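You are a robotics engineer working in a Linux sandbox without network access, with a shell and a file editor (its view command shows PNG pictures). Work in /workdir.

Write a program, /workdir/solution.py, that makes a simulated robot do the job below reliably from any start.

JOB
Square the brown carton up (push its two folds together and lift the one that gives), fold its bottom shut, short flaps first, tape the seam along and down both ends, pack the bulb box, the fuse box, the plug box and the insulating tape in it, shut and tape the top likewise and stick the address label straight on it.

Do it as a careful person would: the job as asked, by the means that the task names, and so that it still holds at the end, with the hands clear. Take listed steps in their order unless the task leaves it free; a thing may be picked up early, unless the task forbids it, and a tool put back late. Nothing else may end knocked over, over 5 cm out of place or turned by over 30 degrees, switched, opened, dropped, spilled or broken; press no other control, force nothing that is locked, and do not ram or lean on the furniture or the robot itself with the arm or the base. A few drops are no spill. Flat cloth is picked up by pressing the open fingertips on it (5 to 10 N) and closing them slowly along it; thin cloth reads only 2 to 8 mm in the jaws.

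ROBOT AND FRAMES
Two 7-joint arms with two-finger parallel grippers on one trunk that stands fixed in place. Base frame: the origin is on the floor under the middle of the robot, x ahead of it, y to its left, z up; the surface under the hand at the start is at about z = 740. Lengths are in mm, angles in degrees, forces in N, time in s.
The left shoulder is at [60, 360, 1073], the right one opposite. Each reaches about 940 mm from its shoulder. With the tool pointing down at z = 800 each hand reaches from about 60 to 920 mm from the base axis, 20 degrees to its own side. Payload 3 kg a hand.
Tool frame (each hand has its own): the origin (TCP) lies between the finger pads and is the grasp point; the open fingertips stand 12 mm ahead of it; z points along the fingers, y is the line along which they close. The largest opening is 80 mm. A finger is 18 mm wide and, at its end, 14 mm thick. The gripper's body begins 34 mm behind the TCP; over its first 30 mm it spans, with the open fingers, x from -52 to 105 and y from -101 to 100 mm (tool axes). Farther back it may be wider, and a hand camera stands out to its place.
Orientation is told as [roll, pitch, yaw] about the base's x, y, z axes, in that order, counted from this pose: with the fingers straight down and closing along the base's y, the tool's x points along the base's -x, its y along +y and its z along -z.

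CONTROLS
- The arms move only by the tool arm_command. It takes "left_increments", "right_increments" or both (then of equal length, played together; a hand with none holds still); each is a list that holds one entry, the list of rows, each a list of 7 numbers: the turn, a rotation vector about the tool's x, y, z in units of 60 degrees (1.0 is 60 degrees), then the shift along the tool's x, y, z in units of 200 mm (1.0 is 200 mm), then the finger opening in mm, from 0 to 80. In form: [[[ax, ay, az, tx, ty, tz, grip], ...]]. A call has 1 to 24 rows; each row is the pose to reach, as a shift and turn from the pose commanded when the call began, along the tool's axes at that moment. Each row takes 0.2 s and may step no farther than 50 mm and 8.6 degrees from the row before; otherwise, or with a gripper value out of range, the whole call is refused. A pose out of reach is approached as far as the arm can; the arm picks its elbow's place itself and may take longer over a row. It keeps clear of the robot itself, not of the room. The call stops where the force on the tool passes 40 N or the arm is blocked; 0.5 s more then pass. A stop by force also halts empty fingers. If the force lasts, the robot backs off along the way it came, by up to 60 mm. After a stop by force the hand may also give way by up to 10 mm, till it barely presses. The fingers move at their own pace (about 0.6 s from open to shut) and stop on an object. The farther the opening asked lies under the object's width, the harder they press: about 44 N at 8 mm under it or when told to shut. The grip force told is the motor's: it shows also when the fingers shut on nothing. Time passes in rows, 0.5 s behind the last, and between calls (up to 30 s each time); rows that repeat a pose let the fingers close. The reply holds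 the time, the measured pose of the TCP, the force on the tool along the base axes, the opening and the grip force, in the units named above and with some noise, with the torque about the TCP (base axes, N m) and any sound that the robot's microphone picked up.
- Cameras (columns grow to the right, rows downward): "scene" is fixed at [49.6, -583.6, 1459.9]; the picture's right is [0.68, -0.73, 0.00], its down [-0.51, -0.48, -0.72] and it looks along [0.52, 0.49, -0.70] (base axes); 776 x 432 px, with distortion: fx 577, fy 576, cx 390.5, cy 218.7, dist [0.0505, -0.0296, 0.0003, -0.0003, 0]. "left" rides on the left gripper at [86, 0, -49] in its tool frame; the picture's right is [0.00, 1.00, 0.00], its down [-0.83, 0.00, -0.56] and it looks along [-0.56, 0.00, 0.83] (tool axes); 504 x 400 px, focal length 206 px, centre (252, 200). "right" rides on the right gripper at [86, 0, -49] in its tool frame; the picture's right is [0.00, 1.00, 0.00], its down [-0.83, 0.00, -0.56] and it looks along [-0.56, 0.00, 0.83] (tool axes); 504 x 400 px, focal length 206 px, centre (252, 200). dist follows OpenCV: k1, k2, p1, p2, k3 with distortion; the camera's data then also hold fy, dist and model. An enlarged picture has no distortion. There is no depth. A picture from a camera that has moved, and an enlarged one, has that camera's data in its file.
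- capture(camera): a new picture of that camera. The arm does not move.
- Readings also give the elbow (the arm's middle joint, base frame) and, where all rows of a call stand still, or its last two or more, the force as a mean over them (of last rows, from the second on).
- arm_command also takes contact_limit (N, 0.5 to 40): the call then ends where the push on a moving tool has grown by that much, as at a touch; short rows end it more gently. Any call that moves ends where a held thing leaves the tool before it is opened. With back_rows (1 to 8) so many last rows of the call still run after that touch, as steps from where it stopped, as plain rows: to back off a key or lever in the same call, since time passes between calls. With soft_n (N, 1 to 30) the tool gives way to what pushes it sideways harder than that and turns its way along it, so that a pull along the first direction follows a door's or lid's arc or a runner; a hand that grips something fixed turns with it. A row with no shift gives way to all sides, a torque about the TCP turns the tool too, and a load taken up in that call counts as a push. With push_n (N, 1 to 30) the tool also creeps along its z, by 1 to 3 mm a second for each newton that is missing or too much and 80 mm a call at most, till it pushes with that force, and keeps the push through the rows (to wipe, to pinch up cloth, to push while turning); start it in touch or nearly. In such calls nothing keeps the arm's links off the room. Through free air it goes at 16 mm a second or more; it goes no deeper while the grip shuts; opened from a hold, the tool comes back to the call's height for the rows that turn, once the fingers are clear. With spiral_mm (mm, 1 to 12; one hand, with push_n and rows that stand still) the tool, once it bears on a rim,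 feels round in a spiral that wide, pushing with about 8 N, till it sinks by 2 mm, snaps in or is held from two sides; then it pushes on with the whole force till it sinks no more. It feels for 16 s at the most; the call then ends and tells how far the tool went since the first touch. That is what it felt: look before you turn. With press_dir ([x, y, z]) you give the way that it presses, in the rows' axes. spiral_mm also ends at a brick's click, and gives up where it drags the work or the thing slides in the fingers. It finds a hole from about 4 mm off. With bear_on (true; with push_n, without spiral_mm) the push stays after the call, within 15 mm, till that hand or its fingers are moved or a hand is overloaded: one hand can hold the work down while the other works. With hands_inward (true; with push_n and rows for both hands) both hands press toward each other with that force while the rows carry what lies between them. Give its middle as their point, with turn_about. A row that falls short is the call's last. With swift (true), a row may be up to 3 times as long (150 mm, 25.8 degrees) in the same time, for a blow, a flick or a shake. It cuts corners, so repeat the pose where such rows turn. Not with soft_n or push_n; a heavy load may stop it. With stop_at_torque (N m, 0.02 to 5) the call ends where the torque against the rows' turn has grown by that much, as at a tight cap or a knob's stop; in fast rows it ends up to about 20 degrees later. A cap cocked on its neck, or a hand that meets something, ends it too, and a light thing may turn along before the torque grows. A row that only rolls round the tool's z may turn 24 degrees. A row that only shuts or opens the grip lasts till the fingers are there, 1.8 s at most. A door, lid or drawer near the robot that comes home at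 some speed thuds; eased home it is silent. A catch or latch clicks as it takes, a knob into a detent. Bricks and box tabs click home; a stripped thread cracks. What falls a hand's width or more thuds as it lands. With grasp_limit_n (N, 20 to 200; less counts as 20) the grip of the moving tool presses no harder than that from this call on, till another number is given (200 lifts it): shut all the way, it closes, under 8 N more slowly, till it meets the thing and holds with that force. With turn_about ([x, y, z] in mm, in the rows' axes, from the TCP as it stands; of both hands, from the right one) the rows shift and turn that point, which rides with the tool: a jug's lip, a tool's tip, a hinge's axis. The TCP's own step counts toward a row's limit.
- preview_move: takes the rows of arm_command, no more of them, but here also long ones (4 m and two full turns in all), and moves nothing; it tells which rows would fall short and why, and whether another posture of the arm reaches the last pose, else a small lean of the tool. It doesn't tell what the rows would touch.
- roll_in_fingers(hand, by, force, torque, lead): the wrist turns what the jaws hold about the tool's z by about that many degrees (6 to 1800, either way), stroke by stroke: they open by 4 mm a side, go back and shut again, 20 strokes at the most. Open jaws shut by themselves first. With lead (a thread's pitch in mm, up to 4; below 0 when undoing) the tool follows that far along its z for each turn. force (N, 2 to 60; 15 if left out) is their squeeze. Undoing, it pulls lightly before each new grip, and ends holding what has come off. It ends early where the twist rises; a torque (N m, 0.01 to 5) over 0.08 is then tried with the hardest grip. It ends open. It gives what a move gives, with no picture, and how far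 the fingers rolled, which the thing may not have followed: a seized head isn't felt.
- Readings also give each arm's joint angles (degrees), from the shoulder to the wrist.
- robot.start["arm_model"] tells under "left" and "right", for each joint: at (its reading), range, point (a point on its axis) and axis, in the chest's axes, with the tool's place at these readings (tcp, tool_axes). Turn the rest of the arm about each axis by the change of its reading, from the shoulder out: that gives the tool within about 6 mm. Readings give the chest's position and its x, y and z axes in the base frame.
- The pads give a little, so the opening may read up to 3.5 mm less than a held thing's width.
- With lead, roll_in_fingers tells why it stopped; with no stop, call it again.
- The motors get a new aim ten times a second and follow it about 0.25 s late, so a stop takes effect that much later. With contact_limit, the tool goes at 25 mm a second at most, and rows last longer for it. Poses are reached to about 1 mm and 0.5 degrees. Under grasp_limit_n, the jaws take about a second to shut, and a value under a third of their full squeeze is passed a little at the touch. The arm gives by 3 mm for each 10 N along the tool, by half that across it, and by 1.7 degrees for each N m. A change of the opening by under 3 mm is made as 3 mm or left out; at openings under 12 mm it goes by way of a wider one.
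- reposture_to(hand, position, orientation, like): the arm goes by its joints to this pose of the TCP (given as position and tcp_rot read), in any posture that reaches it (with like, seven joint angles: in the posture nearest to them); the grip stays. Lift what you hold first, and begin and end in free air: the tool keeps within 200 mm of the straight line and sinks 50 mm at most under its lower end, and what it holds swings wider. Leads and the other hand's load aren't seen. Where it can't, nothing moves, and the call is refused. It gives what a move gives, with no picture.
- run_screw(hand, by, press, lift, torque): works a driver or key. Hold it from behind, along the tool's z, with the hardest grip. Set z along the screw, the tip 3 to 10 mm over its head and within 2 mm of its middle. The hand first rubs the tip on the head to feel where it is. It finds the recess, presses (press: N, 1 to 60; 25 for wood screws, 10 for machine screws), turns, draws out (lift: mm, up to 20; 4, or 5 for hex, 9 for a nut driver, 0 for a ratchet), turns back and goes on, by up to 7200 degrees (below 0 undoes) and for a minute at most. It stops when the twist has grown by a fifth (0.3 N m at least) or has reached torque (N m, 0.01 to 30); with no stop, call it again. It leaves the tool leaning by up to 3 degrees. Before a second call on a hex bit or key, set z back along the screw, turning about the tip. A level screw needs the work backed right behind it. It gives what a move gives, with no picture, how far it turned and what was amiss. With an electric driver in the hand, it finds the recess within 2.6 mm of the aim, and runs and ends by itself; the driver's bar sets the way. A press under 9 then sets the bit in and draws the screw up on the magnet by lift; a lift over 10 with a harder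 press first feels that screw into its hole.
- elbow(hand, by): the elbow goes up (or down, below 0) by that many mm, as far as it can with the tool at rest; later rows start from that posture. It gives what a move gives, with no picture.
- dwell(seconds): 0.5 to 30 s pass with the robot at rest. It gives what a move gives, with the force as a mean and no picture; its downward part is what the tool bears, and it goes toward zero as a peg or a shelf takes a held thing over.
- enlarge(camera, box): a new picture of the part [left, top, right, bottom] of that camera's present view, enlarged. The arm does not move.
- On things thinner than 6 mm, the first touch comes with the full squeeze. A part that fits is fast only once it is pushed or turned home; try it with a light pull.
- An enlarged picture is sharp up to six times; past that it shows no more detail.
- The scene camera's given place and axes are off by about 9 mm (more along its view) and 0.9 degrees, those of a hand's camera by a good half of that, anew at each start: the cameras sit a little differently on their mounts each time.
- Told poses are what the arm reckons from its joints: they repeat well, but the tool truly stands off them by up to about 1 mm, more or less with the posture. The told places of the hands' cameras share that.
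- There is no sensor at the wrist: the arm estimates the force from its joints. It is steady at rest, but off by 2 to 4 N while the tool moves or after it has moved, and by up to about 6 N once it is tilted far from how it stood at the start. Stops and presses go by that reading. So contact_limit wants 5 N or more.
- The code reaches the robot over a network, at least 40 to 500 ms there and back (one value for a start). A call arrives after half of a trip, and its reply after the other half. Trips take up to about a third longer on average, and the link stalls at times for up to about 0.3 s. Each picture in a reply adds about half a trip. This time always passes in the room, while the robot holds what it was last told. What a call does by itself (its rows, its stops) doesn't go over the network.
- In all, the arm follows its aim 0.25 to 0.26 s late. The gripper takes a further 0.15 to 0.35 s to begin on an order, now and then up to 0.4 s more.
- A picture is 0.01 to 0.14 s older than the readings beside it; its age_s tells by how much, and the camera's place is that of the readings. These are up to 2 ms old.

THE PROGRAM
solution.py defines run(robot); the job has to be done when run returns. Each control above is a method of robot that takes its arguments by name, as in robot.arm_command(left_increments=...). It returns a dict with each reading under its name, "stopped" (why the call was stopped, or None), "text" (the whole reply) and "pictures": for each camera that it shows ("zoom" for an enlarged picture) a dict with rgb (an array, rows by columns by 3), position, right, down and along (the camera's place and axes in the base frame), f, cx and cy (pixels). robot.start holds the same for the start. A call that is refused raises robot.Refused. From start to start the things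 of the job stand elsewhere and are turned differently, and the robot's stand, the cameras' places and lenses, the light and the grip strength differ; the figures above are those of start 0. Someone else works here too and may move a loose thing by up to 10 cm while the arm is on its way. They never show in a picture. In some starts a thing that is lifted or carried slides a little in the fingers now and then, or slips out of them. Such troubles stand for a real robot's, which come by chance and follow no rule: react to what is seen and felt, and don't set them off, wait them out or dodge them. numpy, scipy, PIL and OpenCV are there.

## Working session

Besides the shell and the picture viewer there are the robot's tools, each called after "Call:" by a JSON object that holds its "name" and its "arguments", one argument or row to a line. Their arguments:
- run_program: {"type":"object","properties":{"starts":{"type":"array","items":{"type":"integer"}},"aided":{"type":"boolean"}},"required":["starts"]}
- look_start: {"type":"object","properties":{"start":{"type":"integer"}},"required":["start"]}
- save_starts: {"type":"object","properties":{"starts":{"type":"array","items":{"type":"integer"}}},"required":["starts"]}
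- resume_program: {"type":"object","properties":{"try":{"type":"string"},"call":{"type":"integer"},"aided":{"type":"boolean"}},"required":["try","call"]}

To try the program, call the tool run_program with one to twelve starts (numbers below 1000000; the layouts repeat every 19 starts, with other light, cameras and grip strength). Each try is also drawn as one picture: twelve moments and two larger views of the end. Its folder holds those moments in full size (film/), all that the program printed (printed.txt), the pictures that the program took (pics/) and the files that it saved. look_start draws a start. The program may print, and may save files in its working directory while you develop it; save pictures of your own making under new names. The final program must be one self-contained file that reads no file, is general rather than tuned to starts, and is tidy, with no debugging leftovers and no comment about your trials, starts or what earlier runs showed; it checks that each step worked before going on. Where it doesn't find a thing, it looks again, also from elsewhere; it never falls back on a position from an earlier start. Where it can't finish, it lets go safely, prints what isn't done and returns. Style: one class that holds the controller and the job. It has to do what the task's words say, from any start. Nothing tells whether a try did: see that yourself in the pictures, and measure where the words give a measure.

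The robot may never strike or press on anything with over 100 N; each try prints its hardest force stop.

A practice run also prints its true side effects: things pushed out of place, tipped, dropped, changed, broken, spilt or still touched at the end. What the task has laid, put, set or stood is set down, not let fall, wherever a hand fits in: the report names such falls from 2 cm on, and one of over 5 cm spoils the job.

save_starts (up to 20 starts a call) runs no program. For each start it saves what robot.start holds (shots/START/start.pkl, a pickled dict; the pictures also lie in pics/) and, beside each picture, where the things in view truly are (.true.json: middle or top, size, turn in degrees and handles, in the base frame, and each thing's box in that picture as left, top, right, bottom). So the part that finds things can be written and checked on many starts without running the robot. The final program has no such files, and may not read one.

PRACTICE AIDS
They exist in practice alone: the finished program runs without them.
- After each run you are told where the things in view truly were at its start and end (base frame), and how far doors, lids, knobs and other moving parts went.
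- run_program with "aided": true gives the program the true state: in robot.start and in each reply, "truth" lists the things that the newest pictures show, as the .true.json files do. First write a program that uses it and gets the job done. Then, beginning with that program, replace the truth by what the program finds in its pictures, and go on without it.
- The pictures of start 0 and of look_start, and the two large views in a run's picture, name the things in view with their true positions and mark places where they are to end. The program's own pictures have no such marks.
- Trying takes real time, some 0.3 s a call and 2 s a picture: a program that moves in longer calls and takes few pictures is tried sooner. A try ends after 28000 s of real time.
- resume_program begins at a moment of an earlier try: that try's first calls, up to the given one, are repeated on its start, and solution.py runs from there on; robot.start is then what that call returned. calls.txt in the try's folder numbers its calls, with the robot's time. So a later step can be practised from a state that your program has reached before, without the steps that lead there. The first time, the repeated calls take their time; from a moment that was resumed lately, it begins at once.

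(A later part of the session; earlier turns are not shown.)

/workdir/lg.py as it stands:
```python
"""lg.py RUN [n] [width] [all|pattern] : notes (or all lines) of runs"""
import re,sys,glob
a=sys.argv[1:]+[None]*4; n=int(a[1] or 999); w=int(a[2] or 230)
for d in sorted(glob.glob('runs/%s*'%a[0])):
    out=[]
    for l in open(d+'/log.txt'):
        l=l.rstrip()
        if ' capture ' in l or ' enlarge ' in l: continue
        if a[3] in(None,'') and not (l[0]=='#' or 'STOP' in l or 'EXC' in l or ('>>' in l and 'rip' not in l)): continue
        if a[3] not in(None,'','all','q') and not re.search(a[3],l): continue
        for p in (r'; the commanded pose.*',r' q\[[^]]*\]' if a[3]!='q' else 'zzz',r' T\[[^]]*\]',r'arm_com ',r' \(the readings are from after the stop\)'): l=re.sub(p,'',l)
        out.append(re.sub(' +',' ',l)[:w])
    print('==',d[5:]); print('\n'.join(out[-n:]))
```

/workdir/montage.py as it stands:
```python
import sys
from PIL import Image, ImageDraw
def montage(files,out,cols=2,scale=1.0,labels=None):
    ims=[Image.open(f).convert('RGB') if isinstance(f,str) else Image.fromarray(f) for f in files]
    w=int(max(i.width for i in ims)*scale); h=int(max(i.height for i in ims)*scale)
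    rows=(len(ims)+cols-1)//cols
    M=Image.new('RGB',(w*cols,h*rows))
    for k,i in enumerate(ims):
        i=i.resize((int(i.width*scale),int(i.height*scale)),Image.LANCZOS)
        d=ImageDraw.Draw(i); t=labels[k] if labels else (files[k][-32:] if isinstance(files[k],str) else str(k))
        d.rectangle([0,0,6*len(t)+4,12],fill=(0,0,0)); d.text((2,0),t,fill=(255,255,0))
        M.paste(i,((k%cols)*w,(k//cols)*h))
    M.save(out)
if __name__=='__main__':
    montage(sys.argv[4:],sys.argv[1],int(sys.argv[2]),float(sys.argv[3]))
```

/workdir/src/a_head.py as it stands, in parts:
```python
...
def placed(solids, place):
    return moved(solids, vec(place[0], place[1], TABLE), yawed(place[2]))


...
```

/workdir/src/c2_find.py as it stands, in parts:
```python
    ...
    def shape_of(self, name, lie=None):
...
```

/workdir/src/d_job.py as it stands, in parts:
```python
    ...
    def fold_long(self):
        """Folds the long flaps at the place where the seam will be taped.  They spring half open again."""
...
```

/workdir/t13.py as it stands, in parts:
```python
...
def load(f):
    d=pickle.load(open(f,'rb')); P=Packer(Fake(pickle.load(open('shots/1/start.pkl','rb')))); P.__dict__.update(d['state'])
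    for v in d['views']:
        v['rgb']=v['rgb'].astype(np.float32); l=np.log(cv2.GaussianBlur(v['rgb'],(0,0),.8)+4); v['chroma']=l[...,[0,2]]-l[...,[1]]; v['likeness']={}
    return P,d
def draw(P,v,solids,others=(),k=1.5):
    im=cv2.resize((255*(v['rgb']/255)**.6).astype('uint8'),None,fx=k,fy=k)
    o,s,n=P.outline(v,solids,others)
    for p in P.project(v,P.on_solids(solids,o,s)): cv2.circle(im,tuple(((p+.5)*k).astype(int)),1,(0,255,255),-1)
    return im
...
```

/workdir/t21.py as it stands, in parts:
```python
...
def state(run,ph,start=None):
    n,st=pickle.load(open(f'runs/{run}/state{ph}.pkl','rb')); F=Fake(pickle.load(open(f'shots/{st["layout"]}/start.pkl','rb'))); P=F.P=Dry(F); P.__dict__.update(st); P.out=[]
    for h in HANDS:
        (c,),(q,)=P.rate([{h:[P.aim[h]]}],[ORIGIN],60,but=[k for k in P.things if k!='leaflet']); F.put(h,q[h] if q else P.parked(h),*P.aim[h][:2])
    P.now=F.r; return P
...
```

```bash
cd /workdir; cat dry2.py; cat dr.sh; cat t21.py
```

```text
"""kinematic dry run of the real program on true layouts: python3 dry2.py 'starts' [v]"""
import sys,time,json,pickle,traceback,os
os.environ['OMP_NUM_THREADS']=os.environ['OPENBLAS_NUM_THREADS']='1'
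exec(''.join(open('src/'+f+'.py').read() for f in('a_head','b_motion','c_vision','c2_find','d_job')))
np.set_printoptions(linewidth=200,suppress=True,precision=0)
X=json.load(open('truth19.json')); VERB='v' in sys.argv
LEAF={3:(897,-205,-90),4:(897,-200,-88),10:(947,-255,-90),13:(985,-205,-88)}
def true_places(s):
    T=X[str(s)]; t=T['brown carton']; c=vec(*t['centre'])+75*heading(t['yaw']); o={'carton':vec(c[0],c[1],t['yaw'])}
    for n in GOODS: o[n]=vec(*T[n]['centre'][:2],T[n]['yaw'])
    t=T['red tape gun']; c=vec(*t['centre'])-55*heading(t['yaw'])-18*heading(t['yaw']+90); o['tape gun']=vec(c[0],c[1],t['yaw'])
    t=T['address label']; o['label']=vec(*t['centre'][:2],t['yaw']+90)
    x,y,a=LEAF[s] if s in LEAF else (*T['carton leaflet']['centre'][:2],T['carton leaflet']['yaw'])
    c=vec(x,y,0)-96*heading(a+90); o['leaflet']=vec(c[0],c[1],a+90)
    return o,T.get('box file',{'centre':[1013]})['centre'][0]-813+254
class Fake:
    class Refused(Exception): pass
    def __init__(s,st): s.start=st; s.r=dict(st,text='',stopped=None); s.n=0; s.t=0; s.bad=[]
    def put(s,h,q,p,R):
        s.r=dict(s.r); s.r.update({h+'_joint angles':list(q),h+'_position':list(p),h+'_tcp_rot':list(roll_pitch_yaw(R@FINGERS_DOWN))})
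    def arm_command(s,**k):
        s.n+=1; P=s.P
        for h in HANDS:
            if h+'_increments' not in k: continue
            rows=k[h+'_increments'][0]; p0,R0,_=P.aim[h]; q=vec(*s.r[h+'_joint angles'])[None]; lo,hi=P.chains[h]['range']; m=99; e=0; pp,RR=p0,R0
            for a in rows:
                a=vec(*a); p=p0+R0@a[3:6]*200; R=R0@Rotation.from_rotvec(np.radians(a[:3]*60)).as_matrix()
                assert np.linalg.norm(p-pp)<50 and angle_between(R,RR)<8.6; pp,RR=p,R
                for _ in range(3): q,off=P.toward(h,q,p[None],R[None])
                m=min(m,np.minimum(q-lo,hi-q).min()); e=max(e,off[0])
            s.put(h,q[0],p,R); s.r[h+'_gripper_width']=max(a[6],s.held.get(h,0)) 
            if m<2 or e>5: s.bad.append((s.n,h,round(m),round(e)))
        s.t+=len(rows)*.2+.8; return s.r
    held={}
    def reposture_to(s,hand,position,orientation,like):
        s.n+=1; s.t+=1.6; s.put(hand,like,position,Rotation.from_euler('xyz',orientation,degrees=True).as_matrix()@FINGERS_DOWN); return s.r
    def dwell(s,seconds): s.n+=1; s.t+=seconds; return s.r
class Dry(Packer):
    def look(s,*a): return None
    def find_things(s,views):
        for n,p in s.true.items(): s.note(n,p)
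        return []
    def calibrate(s,*a): pass
    def desk_edge(s,v): return s.edge
    def find_near(s,*a): return 0
    def find_inside(s,v,n): s.packed.add(n); return True
    def measure_carton(s,v,r,t,**g): return 1,g
    def holds(s,h): return True
    def feel(s,h,p,f): s.play([{h:[p[5]]}]); return 5
    def fit(s,v,b,st,*a): return s.seat,np.ones(3)*99,np.ones(3)*99
    def sample(s,*a): raise StopIteration
    def project(s,*a): return None
    def tape_seen(s,e):
        try: Packer.tape_seen(s,e)
        except (TypeError,StopIteration): return True,3
    def locate(s,v,sh,f,*a): return (1,f+yawed(f[2])@vec(0,36,0)) if getattr(s,'laid',0) else (0,None)
    def lay_label(s): Packer.lay_label(s); s.laid=1
    def take_gun(s):
        s.robot.held={'right':22}; Packer.take_gun(s)
    def return_gun(s): Packer.return_gun(s); s.robot.held={}
    def press_tail(s,pose_of,hs): s.play([{'right':[pose_of(h,12) for h in hs]}]); return 12
    def move(s,**k):
        r=Packer.move(s,**k); s.rips+=k.get('step')==5; return r
    def station(s,*a,**k):
        p=Packer.station(s,*a,**k); s.out.append(f"{p}"); return p
    def next_transfer(s,n):
        w,i=Packer.next_transfer(s,n); s.out.append(f"{w[1][0]}{w[0]:.0f}"+('' if i else f'>{w[4]}') if w else 'NOWAY'); return w,i
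    def take(s,n,h,g):
        s.robot.held={h:s.lies[n][1]}; r=Packer.take(s,n,h,g); return r
    def set_down(s,*a): Packer.set_down(s,*a); s.robot.held={}
    def dragging(s,a,b): s.out.append(f'drag{b-a}'); return Packer.dragging(s,a,b)
    def rate(s,legs,places,tries=16,from_here=False,but=('carton',)):
        r=Packer.rate(s,legs,places,tries,from_here,but)
        if from_here and r[0][0]>15: s.out.append(f"!{sys._getframe(2).f_code.co_name}/{sys._getframe(3).f_code.co_name}{r[0][0]:.0f}")
        return r
def dry(s):
    F=Fake(pickle.load(open(f'shots/{s}/start.pkl','rb'))); P=F.P=Dry(F); P.true,P.edge=true_places(s); P.out=[]; t=time.time()
    first=int(os.environ.get('FIRST',0))
    if first: st,F.r=pickle.load(open(f'dry/{s}_{first}.pkl','rb')); P.__dict__.update(st); P.now=F.r
    for i,(name,step) in list(enumerate(P.steps()))[first:int(os.environ.get('LAST',99))+1]:
        pickle.dump(({k:v for k,v in P.__dict__.items() if k not in('robot','out','now')},{k:v for k,v in F.r.items() if k!='pictures'}),open(f'dry/{s}_{i}.pkl','wb'))
        t1=time.time(); P.out.append(f'|{i}')
        try: step() or P.out.append('NOTOK')
        except RuntimeError as e:
            P.out.append('FAIL '+str(e)+' @'+'/'.join(f.name for f in traceback.extract_tb(e.__traceback__)[1:])); break
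        if VERB: P.out.append('(%.0fs)'%(time.time()-t1))
    print(s,' '.join(P.out).replace('. ',' ').replace('.]',']').replace('  ',' ').replace('  ',' '),f'calls {F.n} t{F.t:.0f} cpu{time.time()-t:.0f}',F.bad[:5],flush=True); return P
if __name__=='__main__':
    for s in eval(sys.argv[1]): dry(s)
#!/bin/bash
# dr.sh 'list' : dry run on two cpus
python3 dry2.py "list($1)[::2]" > d0.txt 2>&1 & python3 dry2.py "list($1)[1::2]" > d1.txt 2>&1; wait; cat d0.txt d1.txt | grep -v -i -e gimbal -e as_euler | sort -n -s -k1,1 | cut -c1-${2:-330}
from dry2 import *
import dry2,inspect
np.set_printoptions(precision=1)
def state(run,ph,start=None):
    n,st=pickle.load(open(f'runs/{run}/state{ph}.pkl','rb')); F=Fake(pickle.load(open(f'shots/{st["layout"]}/start.pkl','rb'))); P=F.P=Dry(F); P.__dict__.update(st); P.out=[]
    for h in HANDS:
        (c,),(q,)=P.rate([{h:[P.aim[h]]}],[ORIGIN],60,but=[k for k in P.things if k!='leaflet']); F.put(h,q[h] if q else P.parked(h),*P.aim[h][:2])
    P.now=F.r; return P
def why(P,legs,but=('carton',)):
    old=dry2.penalty; rec=[]
    def pen(v,g,b):
        r=old(v,g,b); rec.append(f'{g}/{b}:{np.ravel(v)[np.argmin(r)]:.0f}' if np.size(v) else f'{g}/{b}:none'); return r
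    dry2.penalty=pen; c=P.rate(legs,[ORIGIN],150,False,but)[0][0]; dry2.penalty=old; return '%.0f '%c+' '.join(rec)
if __name__=='__main__':
    P=state('076_start6',13); print(P.places['leaflet'],P.desk)
    for pl in (P.frame_of(False),vec(595,-209.7,0),vec(532,-258,0)): print(pl,why(P,at_place(P.raising(),pl)))
    P=state('076_start6',7); start=P.frame_of(False); print(start)
    for pl in (vec(595,-209.7,0),vec(535,-258,0),vec(565,-234,0)):
        print(pl,why(P,P.tipping(start,pl,1)),'|',why(P,at_place(P.spreading(),pl)),P.packing_costs(pl[None]),gaps(P.circle(140)+pl*(1,1,0)+752*UP,P.obstacles('carton')).min())
```

```bash
cd /workdir; cat > t22.py <<'E'
from t21 import *
import resource,cProfile,pstats
P=state('077_start16',4); t=time.time()
pr=cProfile.Profile(); pr.enable()
try: print(P.fold_long(),P.out)
finally:
    pr.disable(); print(time.time()-t,resource.getrusage(resource.RUSAGE_SELF).ru_maxrss/1e3,'MB')
    pstats.Stats(pr).sort_stats('tottime').print_stats(8)
E
timeout 500 python3 t22.py 2>&1 | tail -25 | cut -c1-200; ls -la --time-style=full-iso runs/077_start16 | head -20
```

```text
True ['[ 462.  -207.4   40. ]']
20.063258409500122 817.212 MB
         2044135 function calls (2037819 primitive calls) in 20.063 seconds

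   Ordered by: internal time
   List reduced from 359 to 8 due to restriction <8>

   ncalls  tottime  percall  cumtime  percall filename:lineno(function)
     5899    6.639    0.001    7.788    0.001 <string>:507(forward)
    76329    3.732    0.000    3.732    0.000 {method 'reduce' of 'numpy.ufunc' objects}
     1392    1.844    0.001    5.008    0.004 <string>:222(gaps)
     1569    1.654    0.001    1.967    0.001 <string>:556(gap_between)
     4436    1.486    0.000   10.103    0.002 <string>:521(toward)
     1457    0.517    0.000    1.732    0.001 <string>:535(arm_spheres)


total 6472
drwxr-xr-x   4 agent agent    4096 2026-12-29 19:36:02.310931840 +0000 .
drwxr-xr-x 131 agent agent    4096 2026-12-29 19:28:24.602915112 +0000 ..
-rw-r--r--   1 agent agent    2797 1970-01-01 00:00:00.000000000 +0000 calls.txt
drwxr-xr-x   2 agent agent    4096 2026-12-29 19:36:01.742931820 +0000 film
-rw-r--r--   1 agent agent 1490356 1970-01-01 00:00:00.000000000 +0000 film.png
-rw-r--r--   1 agent agent   15943 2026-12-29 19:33:58.278301885 +0000 log.txt
drwxr-xr-x   2 agent agent    4096 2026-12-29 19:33:55.929073715 +0000 pics
-rw-r--r--   1 agent agent       0 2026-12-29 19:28:05.602646146 +0000 printed.txt
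-rw-r--r--   1 agent agent  124921 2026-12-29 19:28:05.231310778 +0000 solution.py
-rw-r--r--   1 agent agent    5490 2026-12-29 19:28:06.128020015 +0000 state0.pkl
-rw-r--r--   1 agent agent    9410 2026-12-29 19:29:57.190918496 +0000 state1.pkl
-rw-r--r--   1 agent agent    9439 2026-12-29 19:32:30.258082042 +0000 state2.pkl
-rw-r--r--   1 agent agent    9442 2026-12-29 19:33:20.211164594 +0000 state3.pkl
-rw-r--r--   1 agent agent    9452 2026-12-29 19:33:58.278301885 +0000 state4.pkl
-rw-r--r--   1 agent agent 1225556 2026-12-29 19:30:36.146268793 +0000 v074_carton.pkl
-rw-r--r--   1 agent agent 1225622 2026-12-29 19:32:29.645673758 +0000 v095_carton.pkl
-rw-r--r--   1 agent agent 1225640 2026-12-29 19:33:19.543041954 +0000 v112_carton.pkl
-rw-r--r--   1 agent agent 1225573 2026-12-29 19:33:57.325487952 +0000 v127_carton.pkl
```

```bash
cd /workdir; python3 lg.py 077_start17 200 200 | sed -n '/PHASE 15/,$p' | head -50;  python3 lg.py 077_start17 200 200 | grep -a -n -E 'STOP|FAIL|again|gun' | head -12
```

```text
# PHASE 15 folding the long top flaps
# station [531 -228.6 30 ]
# carton upright [534.5 -232.4 30.2] moved [3.5 -3.8 0.2] err [-0.5 -0.4 0.2] skew -1.9 [-6 85 -7 90] up0.89 up0.28 W88/92/88 F-7/89/-5/90 z792.0 tilt90
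# carton upright [534.9 -232.9 30.1] moved [0.4 -0.5 -0.1] err [-0.1 -0.4 0.1] skew -1.9 [53 86 51 90] up0.89 up0.47 W88/92/88 F49/89/52/90 z792.0 tilt90
# PHASE 16 taping the top
# near tape gun inf [359.3 -650.5 70.6] err [128.8 -15.6 22.6] q0.00
# RETRACE
# again tape gun
# again tape gun [206.7 -613.1 47.1] -1 err [-23.8 21.8 -0.9]
# FAIL RuntimeError('no posture of the arms fits') tape:1754/take_gun:1579/turn_gun_over:1628/stage:456
# LETGO None
# carton upright [534.9 -233.2 30.1] moved [0 -0.3 0.1] err [-0.1 -0.7 0.1] skew -1.9 [53 86 51 90] up0.88 W88/92/88 F49/89/52/90 z792.0 tilt90
# PHASE 16 taping the top
# FAIL RuntimeError('no posture of the arms fits') tape:1754/take_gun:1579/turn_gun_over:1628/stage:456
# LETGO None
# carton upright [535 -233.2 30.1] moved [0.1 0.1 -0 ] err [0 -0.7 0.1] skew -1.9 [53 86 51 90] up0.90 W88/92/88 F49/89/52/90 z792.0 tilt90
# PHASE 16 taping the top
# FAIL RuntimeError('no posture of the arms fits') tape:1754/take_gun:1579/turn_gun_over:1628/stage:456
# LETGO None
# carton upright [534.9 -233.2 30.1] moved [-0.1 -0.1 0 ] err [-0.1 -0.7 0.1] skew -1.9 [53 86 51 90] up0.90 W88/92/88 F49/89/52/90 z792.0 tilt90
# PHASE 16 taping the top
# FAIL RuntimeError('no posture of the arms fits') tape:1754/take_gun:1579/turn_gun_over:1628/stage:456
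# LETGO None
# carton upright [535 -233.2 30.1] moved [0.1 0.1 0 ] err [0 -0.7 0.1] skew -1.9 [53 86 51 90] up0.88 W88/92/88 F49/89/52/90 z792.0 tilt90
19:# near tape gun 1.7 [409.8 -556.7 10.3] err [3.8 1.6 0.3] q0.27
20:# gun True [20.8 -8.5 16.6] true [23.7 -8.5 17 ] g33
26:239 t555 STOP stopped in row 3 (right hand): the held thing left the tool
27:# FAIL RuntimeError('stopped in row 3 (right hand): the held thing left the tool
28:# LETGO ('right', 'tape gun')
29:# again tape gun
30:# again tape gun [359.3 -650.5 70.6] -1 err [-27.8 11.3 -1.4]
52:361 t846 STOP stopped in row 5 (right hand): the held thing left the tool
53:# FAIL RuntimeError('stopped in row 5 (right hand): the held thing left the tool
55:# again plug box
57:# again plug box [425.4 58.1 62.5] (60, 52, 40) err [-0.6 -0.9 0.5]
61:395 t916 {'contact_limit': 14} STOP stopped in row 20 (right hand): the force on the tool changed by as much as was asked
```

```bash
cd /workdir; cat /sys/fs/cgroup/memory.events 2>/dev/null; cat /sys/fs/cgroup/memory.peak 2>/dev/null; dmesg 2>/dev/null | tail -3; for s in 7 9 11 13 18 19 20; do echo == $s; grep -a -E '^# (FAIL|again .*\[|LETGO|NOT OK|RETRACE|gun|tape|label|tail|near tape)|left the tool' runs/077_start$s/log.txt | cut -c1-130; done
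```

```text
== 7
# near tape gun 1.5 [406.7 -460.6 18.3] err [1.9 2.3 -0.7] q0.28
# gun True [20.9 -6.1 16.6] true [24 -6.8 17.2] g33
# tail pry 3.0 rips 3 w 22.1
# tail pry 1.5 rips 2 w 22.1
# near tape gun 1.2 [405.5 -460.6 18.2] err [2.2 1.5 0.2] q0.36
# tape 1 True 3
# tape -1 True 3
# near tape gun 0.7 [405.9 -460.1 18.4] err [2.6 2 0.4] q0.32
# gun True [20.8 -6.8 16.6] true [24.1 -7.9 17.4] g33
# tail pry 3.0 rips 3 w 22.1
# tail pry 0.0 rips 2 w 22.1
# near tape gun 1.3 [404.6 -459.9 18.1] err [2.3 2.2 0.1] q0.30
# tape 1 True 3
# tape -1 True 3
# label [6.5 35.2 0.2] true [7.3 35.7 0.2] [455.0, -155.0, 845.0]
== 9
# near tape gun 1.2 [426 -498.3 11 ] err [2.6 1.9 -0 ] q0.32
# gun True [21.8 -6.9 17.3] true [23.3 -7.8 18.4] g20
# tail pry 6.0 rips 3 w 22.8
# tail pry 0.0 rips 2 w 22.1
# near tape gun 2.4 [428.3 -497.7 10.7] err [2.9 1.5 -0.3] q0.35
# tape 1 True 3
# tape -1 True 3
339 arm_com t760  STOP stopped in row 4 (right hand): the held thing left the tool; the commanded pose is now the measured one |r 
# FAIL RuntimeError('stopped in row 4 (right hand): the held thing left the tool; the commanded pose is now the measured one') pac
# LETGO ('right', 'bulb box')
# again bulb box [445.5 75.7 81.8] (85, 40, 40) err [1.5 -1.3 0.8] 
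# RETRACE
# again plug box [428.5 24.8 -269.9] (60, 52, 40) err [0.5 -0.2 0.1] 
# near tape gun 0.1 [428.3 -497.7 10.9] err [2.8 1.5 -0.1] q0.37
559 arm_com t1285  STOP stopped in row 4 (right hand): the held thing left the tool; the commanded pose is now the measured one |r
# FAIL RuntimeError('stopped in row 4 (right hand): the held thing left the tool; the commanded pose is now the measured one') tap
# LETGO ('right', 'tape gun')
# again tape gun [439.8 -537.5 29.9] 1 err [1.1 0.9 0.9] 
# near tape gun 3.1 [442.8 -538.4 30.3] err [4.1 0.1 1.3] q0.39
# gun True [24.2 -8 17.6] true [24.1 -7.8 18.5] g20
# tail pry 4.5 rips 3 w 22.4
# tail pry 1.5 rips 2 w 22.3
# near tape gun 5.2 [433.5 -497.9 10.7] err [3.1 2.3 -0.3] q0.34
# tape 1 True 3
# tape -1 True 3
# label [7.6 34.7 -0.5] true [7.3 35.8 -0.8] [522.0, -198.0, 845.0]
== 11
# near tape gun 2.0 [475.5 -610.3 13.6] err [1.5 1.5 -0.4] q0.32
# gun True [21.4 -7.6 16.7] true [24.3 -7.5 17.2] g37
# tail pry 3.0 rips 3 w 22.1
# tail pry 0.0 rips 2 w 22.1
# near tape gun 1.1 [474.8 -609.5 13.5] err [1.8 2.2 -0.5] q0.30
# tape 1 True 3
# tape -1 True 3
# near tape gun 3.0 [476.2 -611.9 15.1] err [3.2 -0.1 1.1] q0.27
# gun True [23.2 -8.1 16.7] true [24.5 -7.1 17.2] g36
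# tail pry 3.0 rips 3 w 22.1
# tail pry 0.0 rips 2 w 22.1
# near tape gun 2.7 [478.3 -613.3 16.5] err [2.8 -0.7 1.5] q0.32
# tape 1 True 3
# tape -1 True 3
# label [4.9 34.8 -0.5] true [6.2 35.8 -0.7] [498.0, -222.0, 845.0]
== 13
# near tape gun 2.1 [605.9 -523 14.1] err [1.9 1.8 0.1] q0.34
# gun True [20.2 -7.8 16.9] true [24.2 -7.1 17.8] g26
# tail pry 3.0 rips 3 w 22.1
# tail pry 0.0 rips 2 w 22.1
# near tape gun 2.1 [604 -522 13.8] err [1 1.7 -0.2] q0.30
# tape 1 True 3
# tape -1 True 3
# RETRACE
# again insulating tape [512.3 5 -2.3] (54, 54, 19) err [-0.7 -1 -0 ] 
# near tape gun 0.2 [603.9 -522 13.9] err [0.9 1.7 -0.1] q0.33
# gun True [20.4 -6.6 16.9] true [24.3 -7 17.6] g26
# tail pry 3.0 rips 3 w 22.1
# tail pry 0.0 rips 2 w 22.1
# near tape gun 1.7 [602.3 -521.4 13.8] err [1.4 2.3 -0.2] q0.37
# tape 1 True 3
# tape -1 True 3
# label [4.6 35.2 -0.3] true [5.9 35.5 0.2] [562.0, -70.0, 845.0]
== 18
# near tape gun 1.4 [414.2 -489.8 8.3] err [1.8 4.6 -0.7] q0.29
# gun True [20.4 -7.1 16.8] true [23.8 -7.7 17.6] g44
# tail pry 4.5 rips 3 w 22.0
# tail pry 1.5 rips 2 w 22.0
# near tape gun 2.6 [412.9 -487.6 8.2] err [2.8 3.9 0.2] q0.35
# tape 1 True 3
# tape -1 True 3
# near tape gun 0.4 [412.6 -487.9 8 ] err [2.6 3.6 -0 ] q0.31
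# gun True [23.3 -8.5 16.6] true [24.1 -7.6 16.9] g44
# tail pry 3.0 rips 3 w 22.0
# tail pry 0.0 rips 2 w 22.0
# near tape gun 3.7 [415 -485 8] err [2 4.5 0 ] q0.36
# tape 1 True 3
# tape -1 True 3
# label [2.8 36.2 1 ] true [2.3 34.6 1.1] [517.0, -174.0, 845.0]
== 19
# near tape gun 1.8 [444.8 -547.3 7.3] err [4.2 2.3 0.3] q0.41
# gun True [20.9 -6.8 17.8] true [23.6 -7.7 17.9] g20
# tail pry 6.0 rips 3 w 22.8
# tail pry 0.0 rips 2 w 22.1
# near tape gun 2.1 [446.7 -546.6 7.2] err [3.1 2 0.2] q0.43
# tape 1 True 3
# tape -1 True 3
# near tape gun 0.6 [446.8 -546 7.4] err [3.2 2.5 0.4] q0.43
# gun True [21 -8.1 17.3] true [23.4 -7.7 18.2] g20
# tail pry 6.0 rips 3 w 22.8
# tail pry 3.0 rips 2 w 22.4
# near tape gun 1.6 [447.5 -544.6 7.5] err [2.5 2.8 -0.5] q0.37
# tape 1 True 3
# tape -1 True 3
# label [-0.2 34.6 0.1] true [-0 36.3 0 ] [540.0, -138.0, 845.0]
== 20
# near tape gun 2.3 [459 -605.3 9.9] err [3.1 3 -0.1] q0.33
# gun True [22.8 -7 17.2] true [24.9 -7.5 16.9] g29
# tail pry 4.5 rips 3 w 22.2
# tail pry 1.5 rips 2 w 21.8
# near tape gun 2.8 [460.5 -603 9.8] err [2.5 3.3 -0.2] q0.31
# tape 1 True 3
# tape -1 True 3
360 repostu t827  STOP stopped (right hand): the held thing left the tool; the commanded pose is now the measured one |r [601 -102
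# FAIL RuntimeError('stopped (right hand): the held thing left the tool; the commanded pose is now the measured one') pack:1942/se
# LETGO ('right', 'plug box')
# again plug box [651.8 -78.1 15.3] (60, 52, 40) err [-1.2 -0.1 -0.7] 
# near tape gun 0.1 [460.5 -602.9 9.8] err [2.5 3.3 -0.2] q0.34
# gun True [24.7 -7.1 16.8] true [24.6 -6.5 17.1] g29
# tail pry 3.0 rips 3 w 21.8
# tail pry 0.0 rips 2 w 21.8
584 repostu t1418  STOP stopped (right hand): the held thing left the tool; the commanded pose is now the measured one |r [482 -59
# FAIL RuntimeError('stopped (right hand): the held thing left the tool; the commanded pose is now the measured one') tape:1757/re
# LETGO ('right', 'tape gun')
# again tape gun [492.9 -619.1 29 ] 1 err [1 1.6 1 ] 
# tape 1 True 3
# tape -1 True 3
# label [-3.7 37.5 2.1] true [-4.2 37.6 2.3] [517.0, -205.0, 845.0]
# near tape gun 3.3 [496.2 -619 29.5] err [4.4 1.7 1.5] q0.34
691 arm_com t1624  STOP stopped in row 6 (right hand): the held thing left the tool; the commanded pose is now the measured one |r
# FAIL RuntimeError('stopped in row 6 (right hand): the held thing left the tool; the commanded pose is now the measured one') fet
# LETGO ('right', 'tape gun')
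# again tape gun [460 -589.6 37.4] 1 err [-6.7 20.4 -0.6] 
# near tape gun 5.2 [459.1 -594.3 34.6] err [-7.7 15.7 -3.4] q0.06
# near tape gun 9.2 [469.1 -599.6 9.7] err [3.1 3.7 -0.3] q0.31
```

```bash
cd /workdir; grep -a -n -B3 'left the tool' runs/07[4-7]*/log.txt | grep -a -v -E 'FAIL|^--' | sed -e 's/ T\[[^]]*\]//g; s/ q\[[^]]*\]//g; s/runs.//; s/.log.txt//' | grep -a -v -E 'enlarge|capture|-# ' | cut -c1-170 | grep -a 'left the tool' ; python3 lg.py 077_start5 400 170 all | sed -n '/PHASE 16/,$p' | head -32
```

```text
074_start0:514:456 repostu t1030  STOP stopped (right hand): the held thing left the tool; the commanded pose is now the measured one |r [556 -448 1092] [29 -12 -16] F[0 
075_start8:398:501 repostu t940  STOP stopped (right hand): the held thing left the tool; the commanded pose is now the measured one |r [536 -541 992] [2 -17 9] F[2 -2 0]
076_start4:409:363 arm_com t859  STOP stopped in row 8 (left hand): the held thing left the tool; the commanded pose is now the measured one |l [664 -23 975] [0 5 -123] F
077_start17:262:239 arm_com t555  STOP stopped in row 3 (right hand): the held thing left the tool; the commanded pose is now the measured one |r [432 -553 903] [0 -17 10
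077_start17:409:361 arm_com t846  STOP stopped in row 5 (right hand): the held thing left the tool; the commanded pose is now the measured one |r [425 49 916] [0 30 129] 
077_start20:403:360 repostu t827  STOP stopped (right hand): the held thing left the tool; the commanded pose is now the measured one |r [601 -102 1016] [14 8 -9] F[-1 -1
077_start20:658:584 repostu t1418  STOP stopped (right hand): the held thing left the tool; the commanded pose is now the measured one |r [482 -590 988] [4 -15 5] F[-1 -1
077_start20:782:691 arm_com t1624  STOP stopped in row 6 (right hand): the held thing left the tool; the commanded pose is now the measured one |r [488 -602 844] [0 -18 1
077_start5:240:219 repostu t454  STOP stopped (right hand): the held thing left the tool; the commanded pose is now the measured one |r [541 -525 995] [1 -17 -3] F[2 1 -3
077_start5:361:321 arm_com t660  STOP stopped in row 4 (right hand): the held thing left the tool; the commanded pose is now the measured one |r [430 36 885] [0 30 66] F[
077_start9:378:339 arm_com t760  STOP stopped in row 4 (right hand): the held thing left the tool; the commanded pose is now the measured one |r [445 76 880] [0 30 78] F[
077_start9:635:559 arm_com t1285  STOP stopped in row 4 (right hand): the held thing left the tool; the commanded pose is now the measured one |r [452 -493 867] [0 -17 11
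# PHASE 16 taping the top
492 repostu t1043 |l [529 309 1154] [7 2 -29] F[0 -2 0] w80.0 g0
493 repostu t1044 |l [329 560 1130] [0 0 0] F[0 2 0] w80.0 g0
494 repostu t1046 |r [510 -515 1022] [4 0 -8] F[0 0 0] w80.0 g0
495 repostu t1048 |r [464 -714 914] [0 0 -75] F[-1 1 0] w80.0 g0
# near tape gun 1.3 [443.6 -637.1 105.7] err [-33.9 -8.2 -0.3] q0.31
497 t1050 |r [465 -714 914] [0 0 -74] F[-1 1 1] w56.0 g0
498 t1052 |r [465 -714 795] [0 0 -74] F[-2 0 0] w56.0 g0
499 t1054 {'contact_limit': 12} |r [465 -713 764] [0 0 -74] F[1 0 -2] w56.0 g0
500 t1058 {'grasp_limit_n': 20} |r [465 -713 764] [0 0 -74] F[1 0 -2] w22.0 g20
501 t1063 |r [429 -587 1003] [0 0 -74] F[-1 0 -3] w22.0 g20
502 t1066 |r [394 -464 1117] [0 0 -74] F[1 0 -6] w22.0 g20
# FAIL RuntimeError('no posture of the arms fits') tape:1754/take_gun:1579/turn_gun_over:1640/lay_down:1618/stage:456
# LETGO ('right', 'tape gun')
503 dwell t1068 {'seconds': 1} |l [330 560 1130] [0 0 0] F[0 1 0] w80.0 g0 |r [394 -464 1117] [0 0 -74] F[0 0 -6] w22.0 g20
504 t1072 |r [387 -477 1267] [0 0 -74] F[0 0 -4] w22.0 g21
# FAIL RuntimeError('no posture of the arms fits') let_go:2055/lay_down:1618/stage:456
# LETGO ('right', 'tape gun')
505 dwell t1074 {'seconds': 1} |l [330 560 1130] [0 0 0] F[0 1 1] w80.0 g0 |r [387 -477 1267] [0 0 -74] F[0 0 -4] w22.0 g20
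506 t1078 |r [380 -490 1417] [0 0 -74] F[0 2 -7] w22.0 g20
# FAIL RuntimeError('no posture of the arms fits') let_go:2055/lay_down:1618/stage:456
# PHASE 16 taping the top
507 repostu t1079 |r [493 -575 1265] [1 2 -72] F[-1 2 -5] w22.0 g20
508 repostu t1081 |r [521 -654 1086] [2 2 -72] F[-1 1 -5] w22.0 g21
509 repostu t1082 |r [465 -713 915] [0 0 -74] F[-1 1 -2] w22.0 g20
# near tape gun inf [443.6 -637.1 105.7] err [-39.9 12.8 -0.3] q0.00
511 t1083 |r [465 -713 914] [0 0 -74] F[-1 0 0] w56.0 g0
512 t1086 |r [465 -713 794] [0 0 -74] F[-1 2 -1] w56.0 g0
513 t1088 {'contact_limit': 12} |r [465 -713 764] [0 0 -74] F[-1 2 0] w56.0 g0
514 t1092 {'grasp_limit_n': 20} |r [465 -713 764] [0 0 -74] F[-1 2 0] w0.0 g9
# RETRACE
515 t1093 |l [330 560 1130] [0 0 0] F[0 2 0] w80.0 g0 |r [465 -713 764] [0 0 -74] F[-1 2 0] w0.0 g9
```

```bash
cd /workdir; cat t13.py; cat plan.py; ls runs/077_start20/v*again* runs/077_start20/v*near* runs/077_start17/v*again*; ls runs/077_start5/film
```

```text
from dry2 import *
from montage import montage
np.set_printoptions(precision=1)
def load(f):
    d=pickle.load(open(f,'rb')); P=Packer(Fake(pickle.load(open('shots/1/start.pkl','rb')))); P.__dict__.update(d['state'])
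    for v in d['views']:
        v['rgb']=v['rgb'].astype(np.float32); l=np.log(cv2.GaussianBlur(v['rgb'],(0,0),.8)+4); v['chroma']=l[...,[0,2]]-l[...,[1]]; v['likeness']={}
    return P,d
def draw(P,v,solids,others=(),k=1.5):
    im=cv2.resize((255*(v['rgb']/255)**.6).astype('uint8'),None,fx=k,fy=k)
    o,s,n=P.outline(v,solids,others)
    for p in P.project(v,P.on_solids(solids,o,s)): cv2.circle(im,tuple(((p+.5)*k).astype(int)),1,(0,255,255),-1)
    return im
if __name__=='__main__':
    ims=[]
    def shape(seat):
        axes = about(LEFT, seat[2]) @ FINGERS_DOWN
        S=[solid((-33, 0, 29), (64, 9, 15), colour='red'), solid((90, 24.5, 28), (53, 53, 24), colour='orange', sides=24),solid((194.2,-36.5,28),(12.5,12.5,24),colour='orange',sides=12)]
        return moved(S, vec(seat[0], 0, seat[1]) - 29 * axes[:, 2], axes)
    for f in ('v183','v191'):
        P,d=load(f'runs/066_start1/{f}_gun.pkl'); ims.append(draw(P,d['views'][0],moved(shape((3,0,22.4)),*d['pose'])))
    montage(ims,'v/a.png',2,1,['a','b'])
"""plan.py: top views of dry states: python3 plan.py 7_4 9_12 ..."""
from dry2 import *
from montage import montage
def top(P,marks=()):
    k=.5; im=np.full((440,560,3),235,np.uint8); px=lambda p:(int(280-(p[1]+100)*k),int(440-(p[0]-150)*k))
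    for x in range(200,1000,100): cv2.line(im,px((x,500)),px((x,-700)),(215,215,215)); cv2.putText(im,str(x),(2,px((x,0))[1]),0,.35,(0,0,0))
    for y in range(-600,500,100): cv2.line(im,px((100,y)),px((1100,y)),(215,215,215)); cv2.putText(im,str(y),(px((0,y))[0],435),0,.35,(0,0,0))
    cv2.line(im,px((P.desk,500)),px((P.desk,-700)),(120,60,0),2)
    for n,S in P.things.items():
        if n=='carton': S=placed(P.shape_of('carton'),P.places['carton'])
        for s in S: cv2.polylines(im,[cv2.convexHull(np.array([px(p) for p in corners_of([s])]))],True,(160,100,30) if n=='carton' else (0,0,200),1)
        cv2.putText(im,n[:4],px(P.places[n]),0,.4,(200,0,0))
    for p,c in marks: cv2.circle(im,px(p),2,c,-1)
    return im
def get(a):
    s=a.split('_')[0]; F=Fake(pickle.load(open(f'shots/{s}/start.pkl','rb'))); P=F.P=Dry(F); st,F.r=pickle.load(open(f'dry/{a}.pkl','rb')); P.__dict__.update(st); P.now=F.r; P.out=[]; return P
if __name__=='__main__': montage([top(get(a)) for a in sys.argv[1:]],'v/a.png',3,1,sys.argv[1:])
runs/077_start17/v250_again.pkl
runs/077_start17/v371_again.pkl
runs/077_start17/v517_again.pkl
runs/077_start20/v160_near.pkl
runs/077_start20/v244_near.pkl
runs/077_start20/v320_near.pkl
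runs/077_start20/v337_near.pkl
runs/077_start20/v352_near.pkl
runs/077_start20/v367_again.pkl
runs/077_start20/v383_near.pkl
runs/077_start20/v399_near.pkl
runs/077_start20/v418_near.pkl
runs/077_start20/v515_near.pkl
runs/077_start20/v591_again.pkl
runs/077_start20/v619_near.pkl
runs/077_start20/v682_near.pkl
runs/077_start20/v708_again.pkl
runs/077_start20/v718_near.pkl
runs/077_start20/v733_near.pkl
00_0s.png
01_34s.png
02_70s.png
03_117s.png
04_192s.png
05_303s.png
06_377s.png
07_523s.png
08_719s.png
09_953s.png
10_1063s.png
11_1223s.png
```

View /workdir/runs/077_start5/film.png

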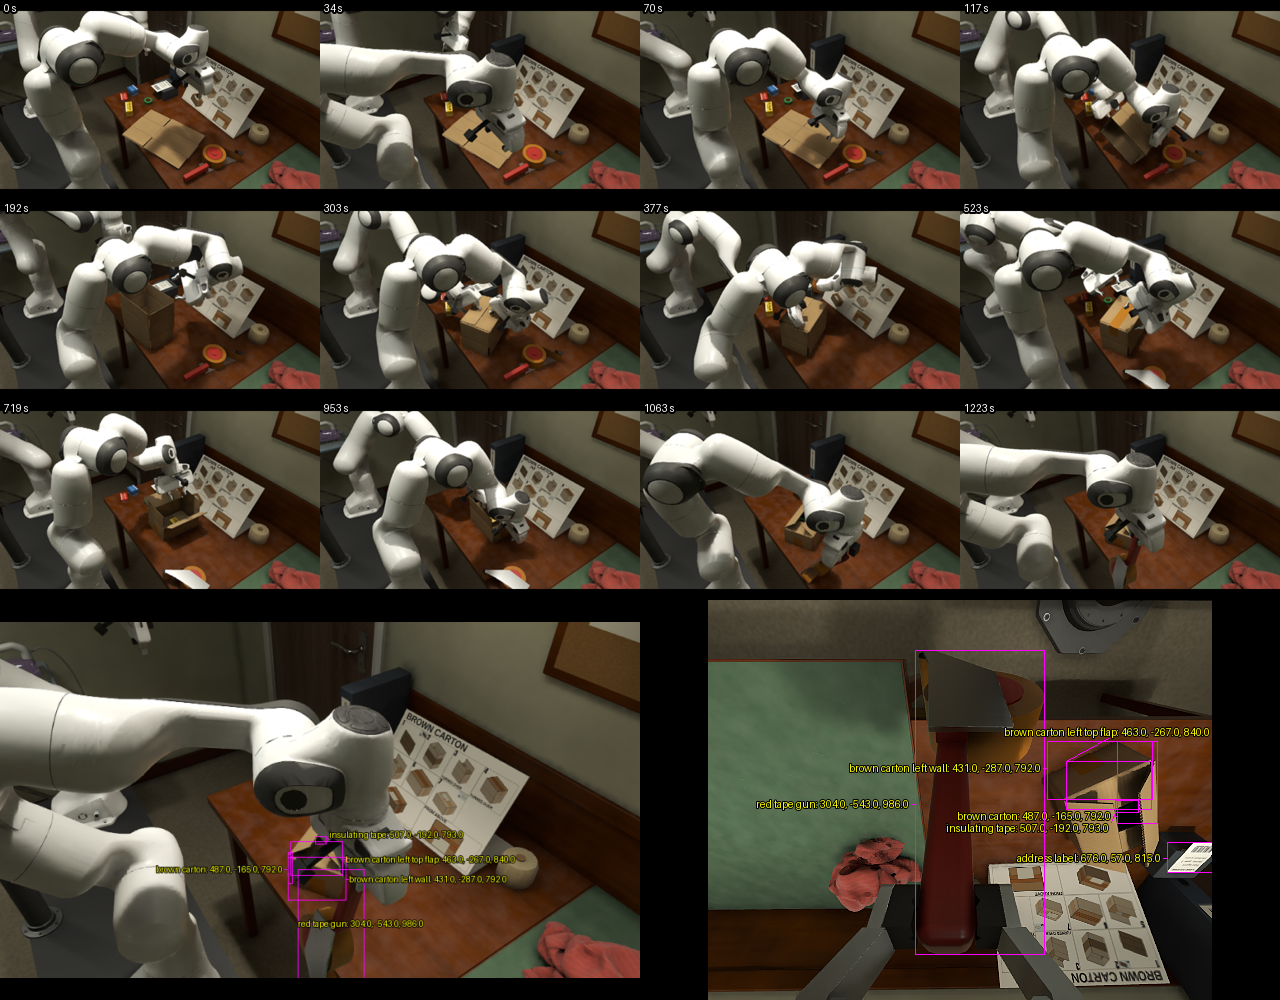

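```bash
cd /workdir; cat > t23.py <<'E'
from t13 import *
ims=[];L=[]
for f,i in (('077_start20/v708_again',0),('077_start20/v708_again',1),('077_start20/v718_near',0),('077_start17/v250_again',0),('077_start17/v517_again',0),('077_start5/v236_again',0)):
    P,d=load(f'runs/{f}.pkl'); ims.append(draw(P,d['views'][i],placed(P.shape_of('tape gun'),P.places['tape gun']),k=1)); L.append(f); print(f,len(d['views']),d['truth']['red tape gun'])
montage(ims,'v/a.png',3,1,L)
E
python3 t23.py | cut -c1-330
```

```text
077_start20/v708_again 6 {'name': 'red tape gun', 'centre': [499.0, -562.0, 786.0], 'size': [307.0, 125.0, 58.0], 'yaw': 38.0, 'tilt': 90, 'foot_top_z': [706.0, 865.0], 'handles': [[427.0, -617.0, 758.0]], 'n': 708}
077_start20/v708_again 6 {'name': 'red tape gun', 'centre': [499.0, -562.0, 786.0], 'size': [307.0, 125.0, 58.0], 'yaw': 38.0, 'tilt': 90, 'foot_top_z': [706.0, 865.0], 'handles': [[427.0, -617.0, 758.0]], 'n': 708}
077_start20/v718_near 1 {'name': 'red tape gun', 'centre': [499.0, -562.0, 786.0], 'size': [307.0, 125.0, 58.0], 'yaw': 38.0, 'tilt': 90, 'foot_top_z': [706.0, 865.0], 'handles': [[427.0, -617.0, 758.0]], 'n': 718}
077_start17/v250_again 4 {'name': 'red tape gun', 'centre': [387.0, -604.0, 767.0], 'size': [307.0, 125.0, 58.0], 'yaw': 72.0, 'tilt': 175, 'foot_top_z': [725.0, 809.0], 'handles': [[342.0, -688.0, 761.0]], 'n': 250}
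077_start17/v517_again 4 {'name': 'red tape gun', 'centre': [254.0, -582.0, 767.0], 'size': [307.0, 125.0, 58.0], 'yaw': 48.0, 'tilt': 176, 'foot_top_z': [726.0, 808.0], 'handles': [[179.0, -641.0, 761.0]], 'n': 517}
077_start5/v236_again 6 {'name': 'red tape gun', 'centre': [445.0, -581.0, 767.0], 'size': [307.0, 125.0, 58.0], 'yaw': 106.0, 'tilt': 176, 'foot_top_z': [727.0, 808.0], 'handles': [[453.0, -676.0, 761.0]], 'n': 236}
```

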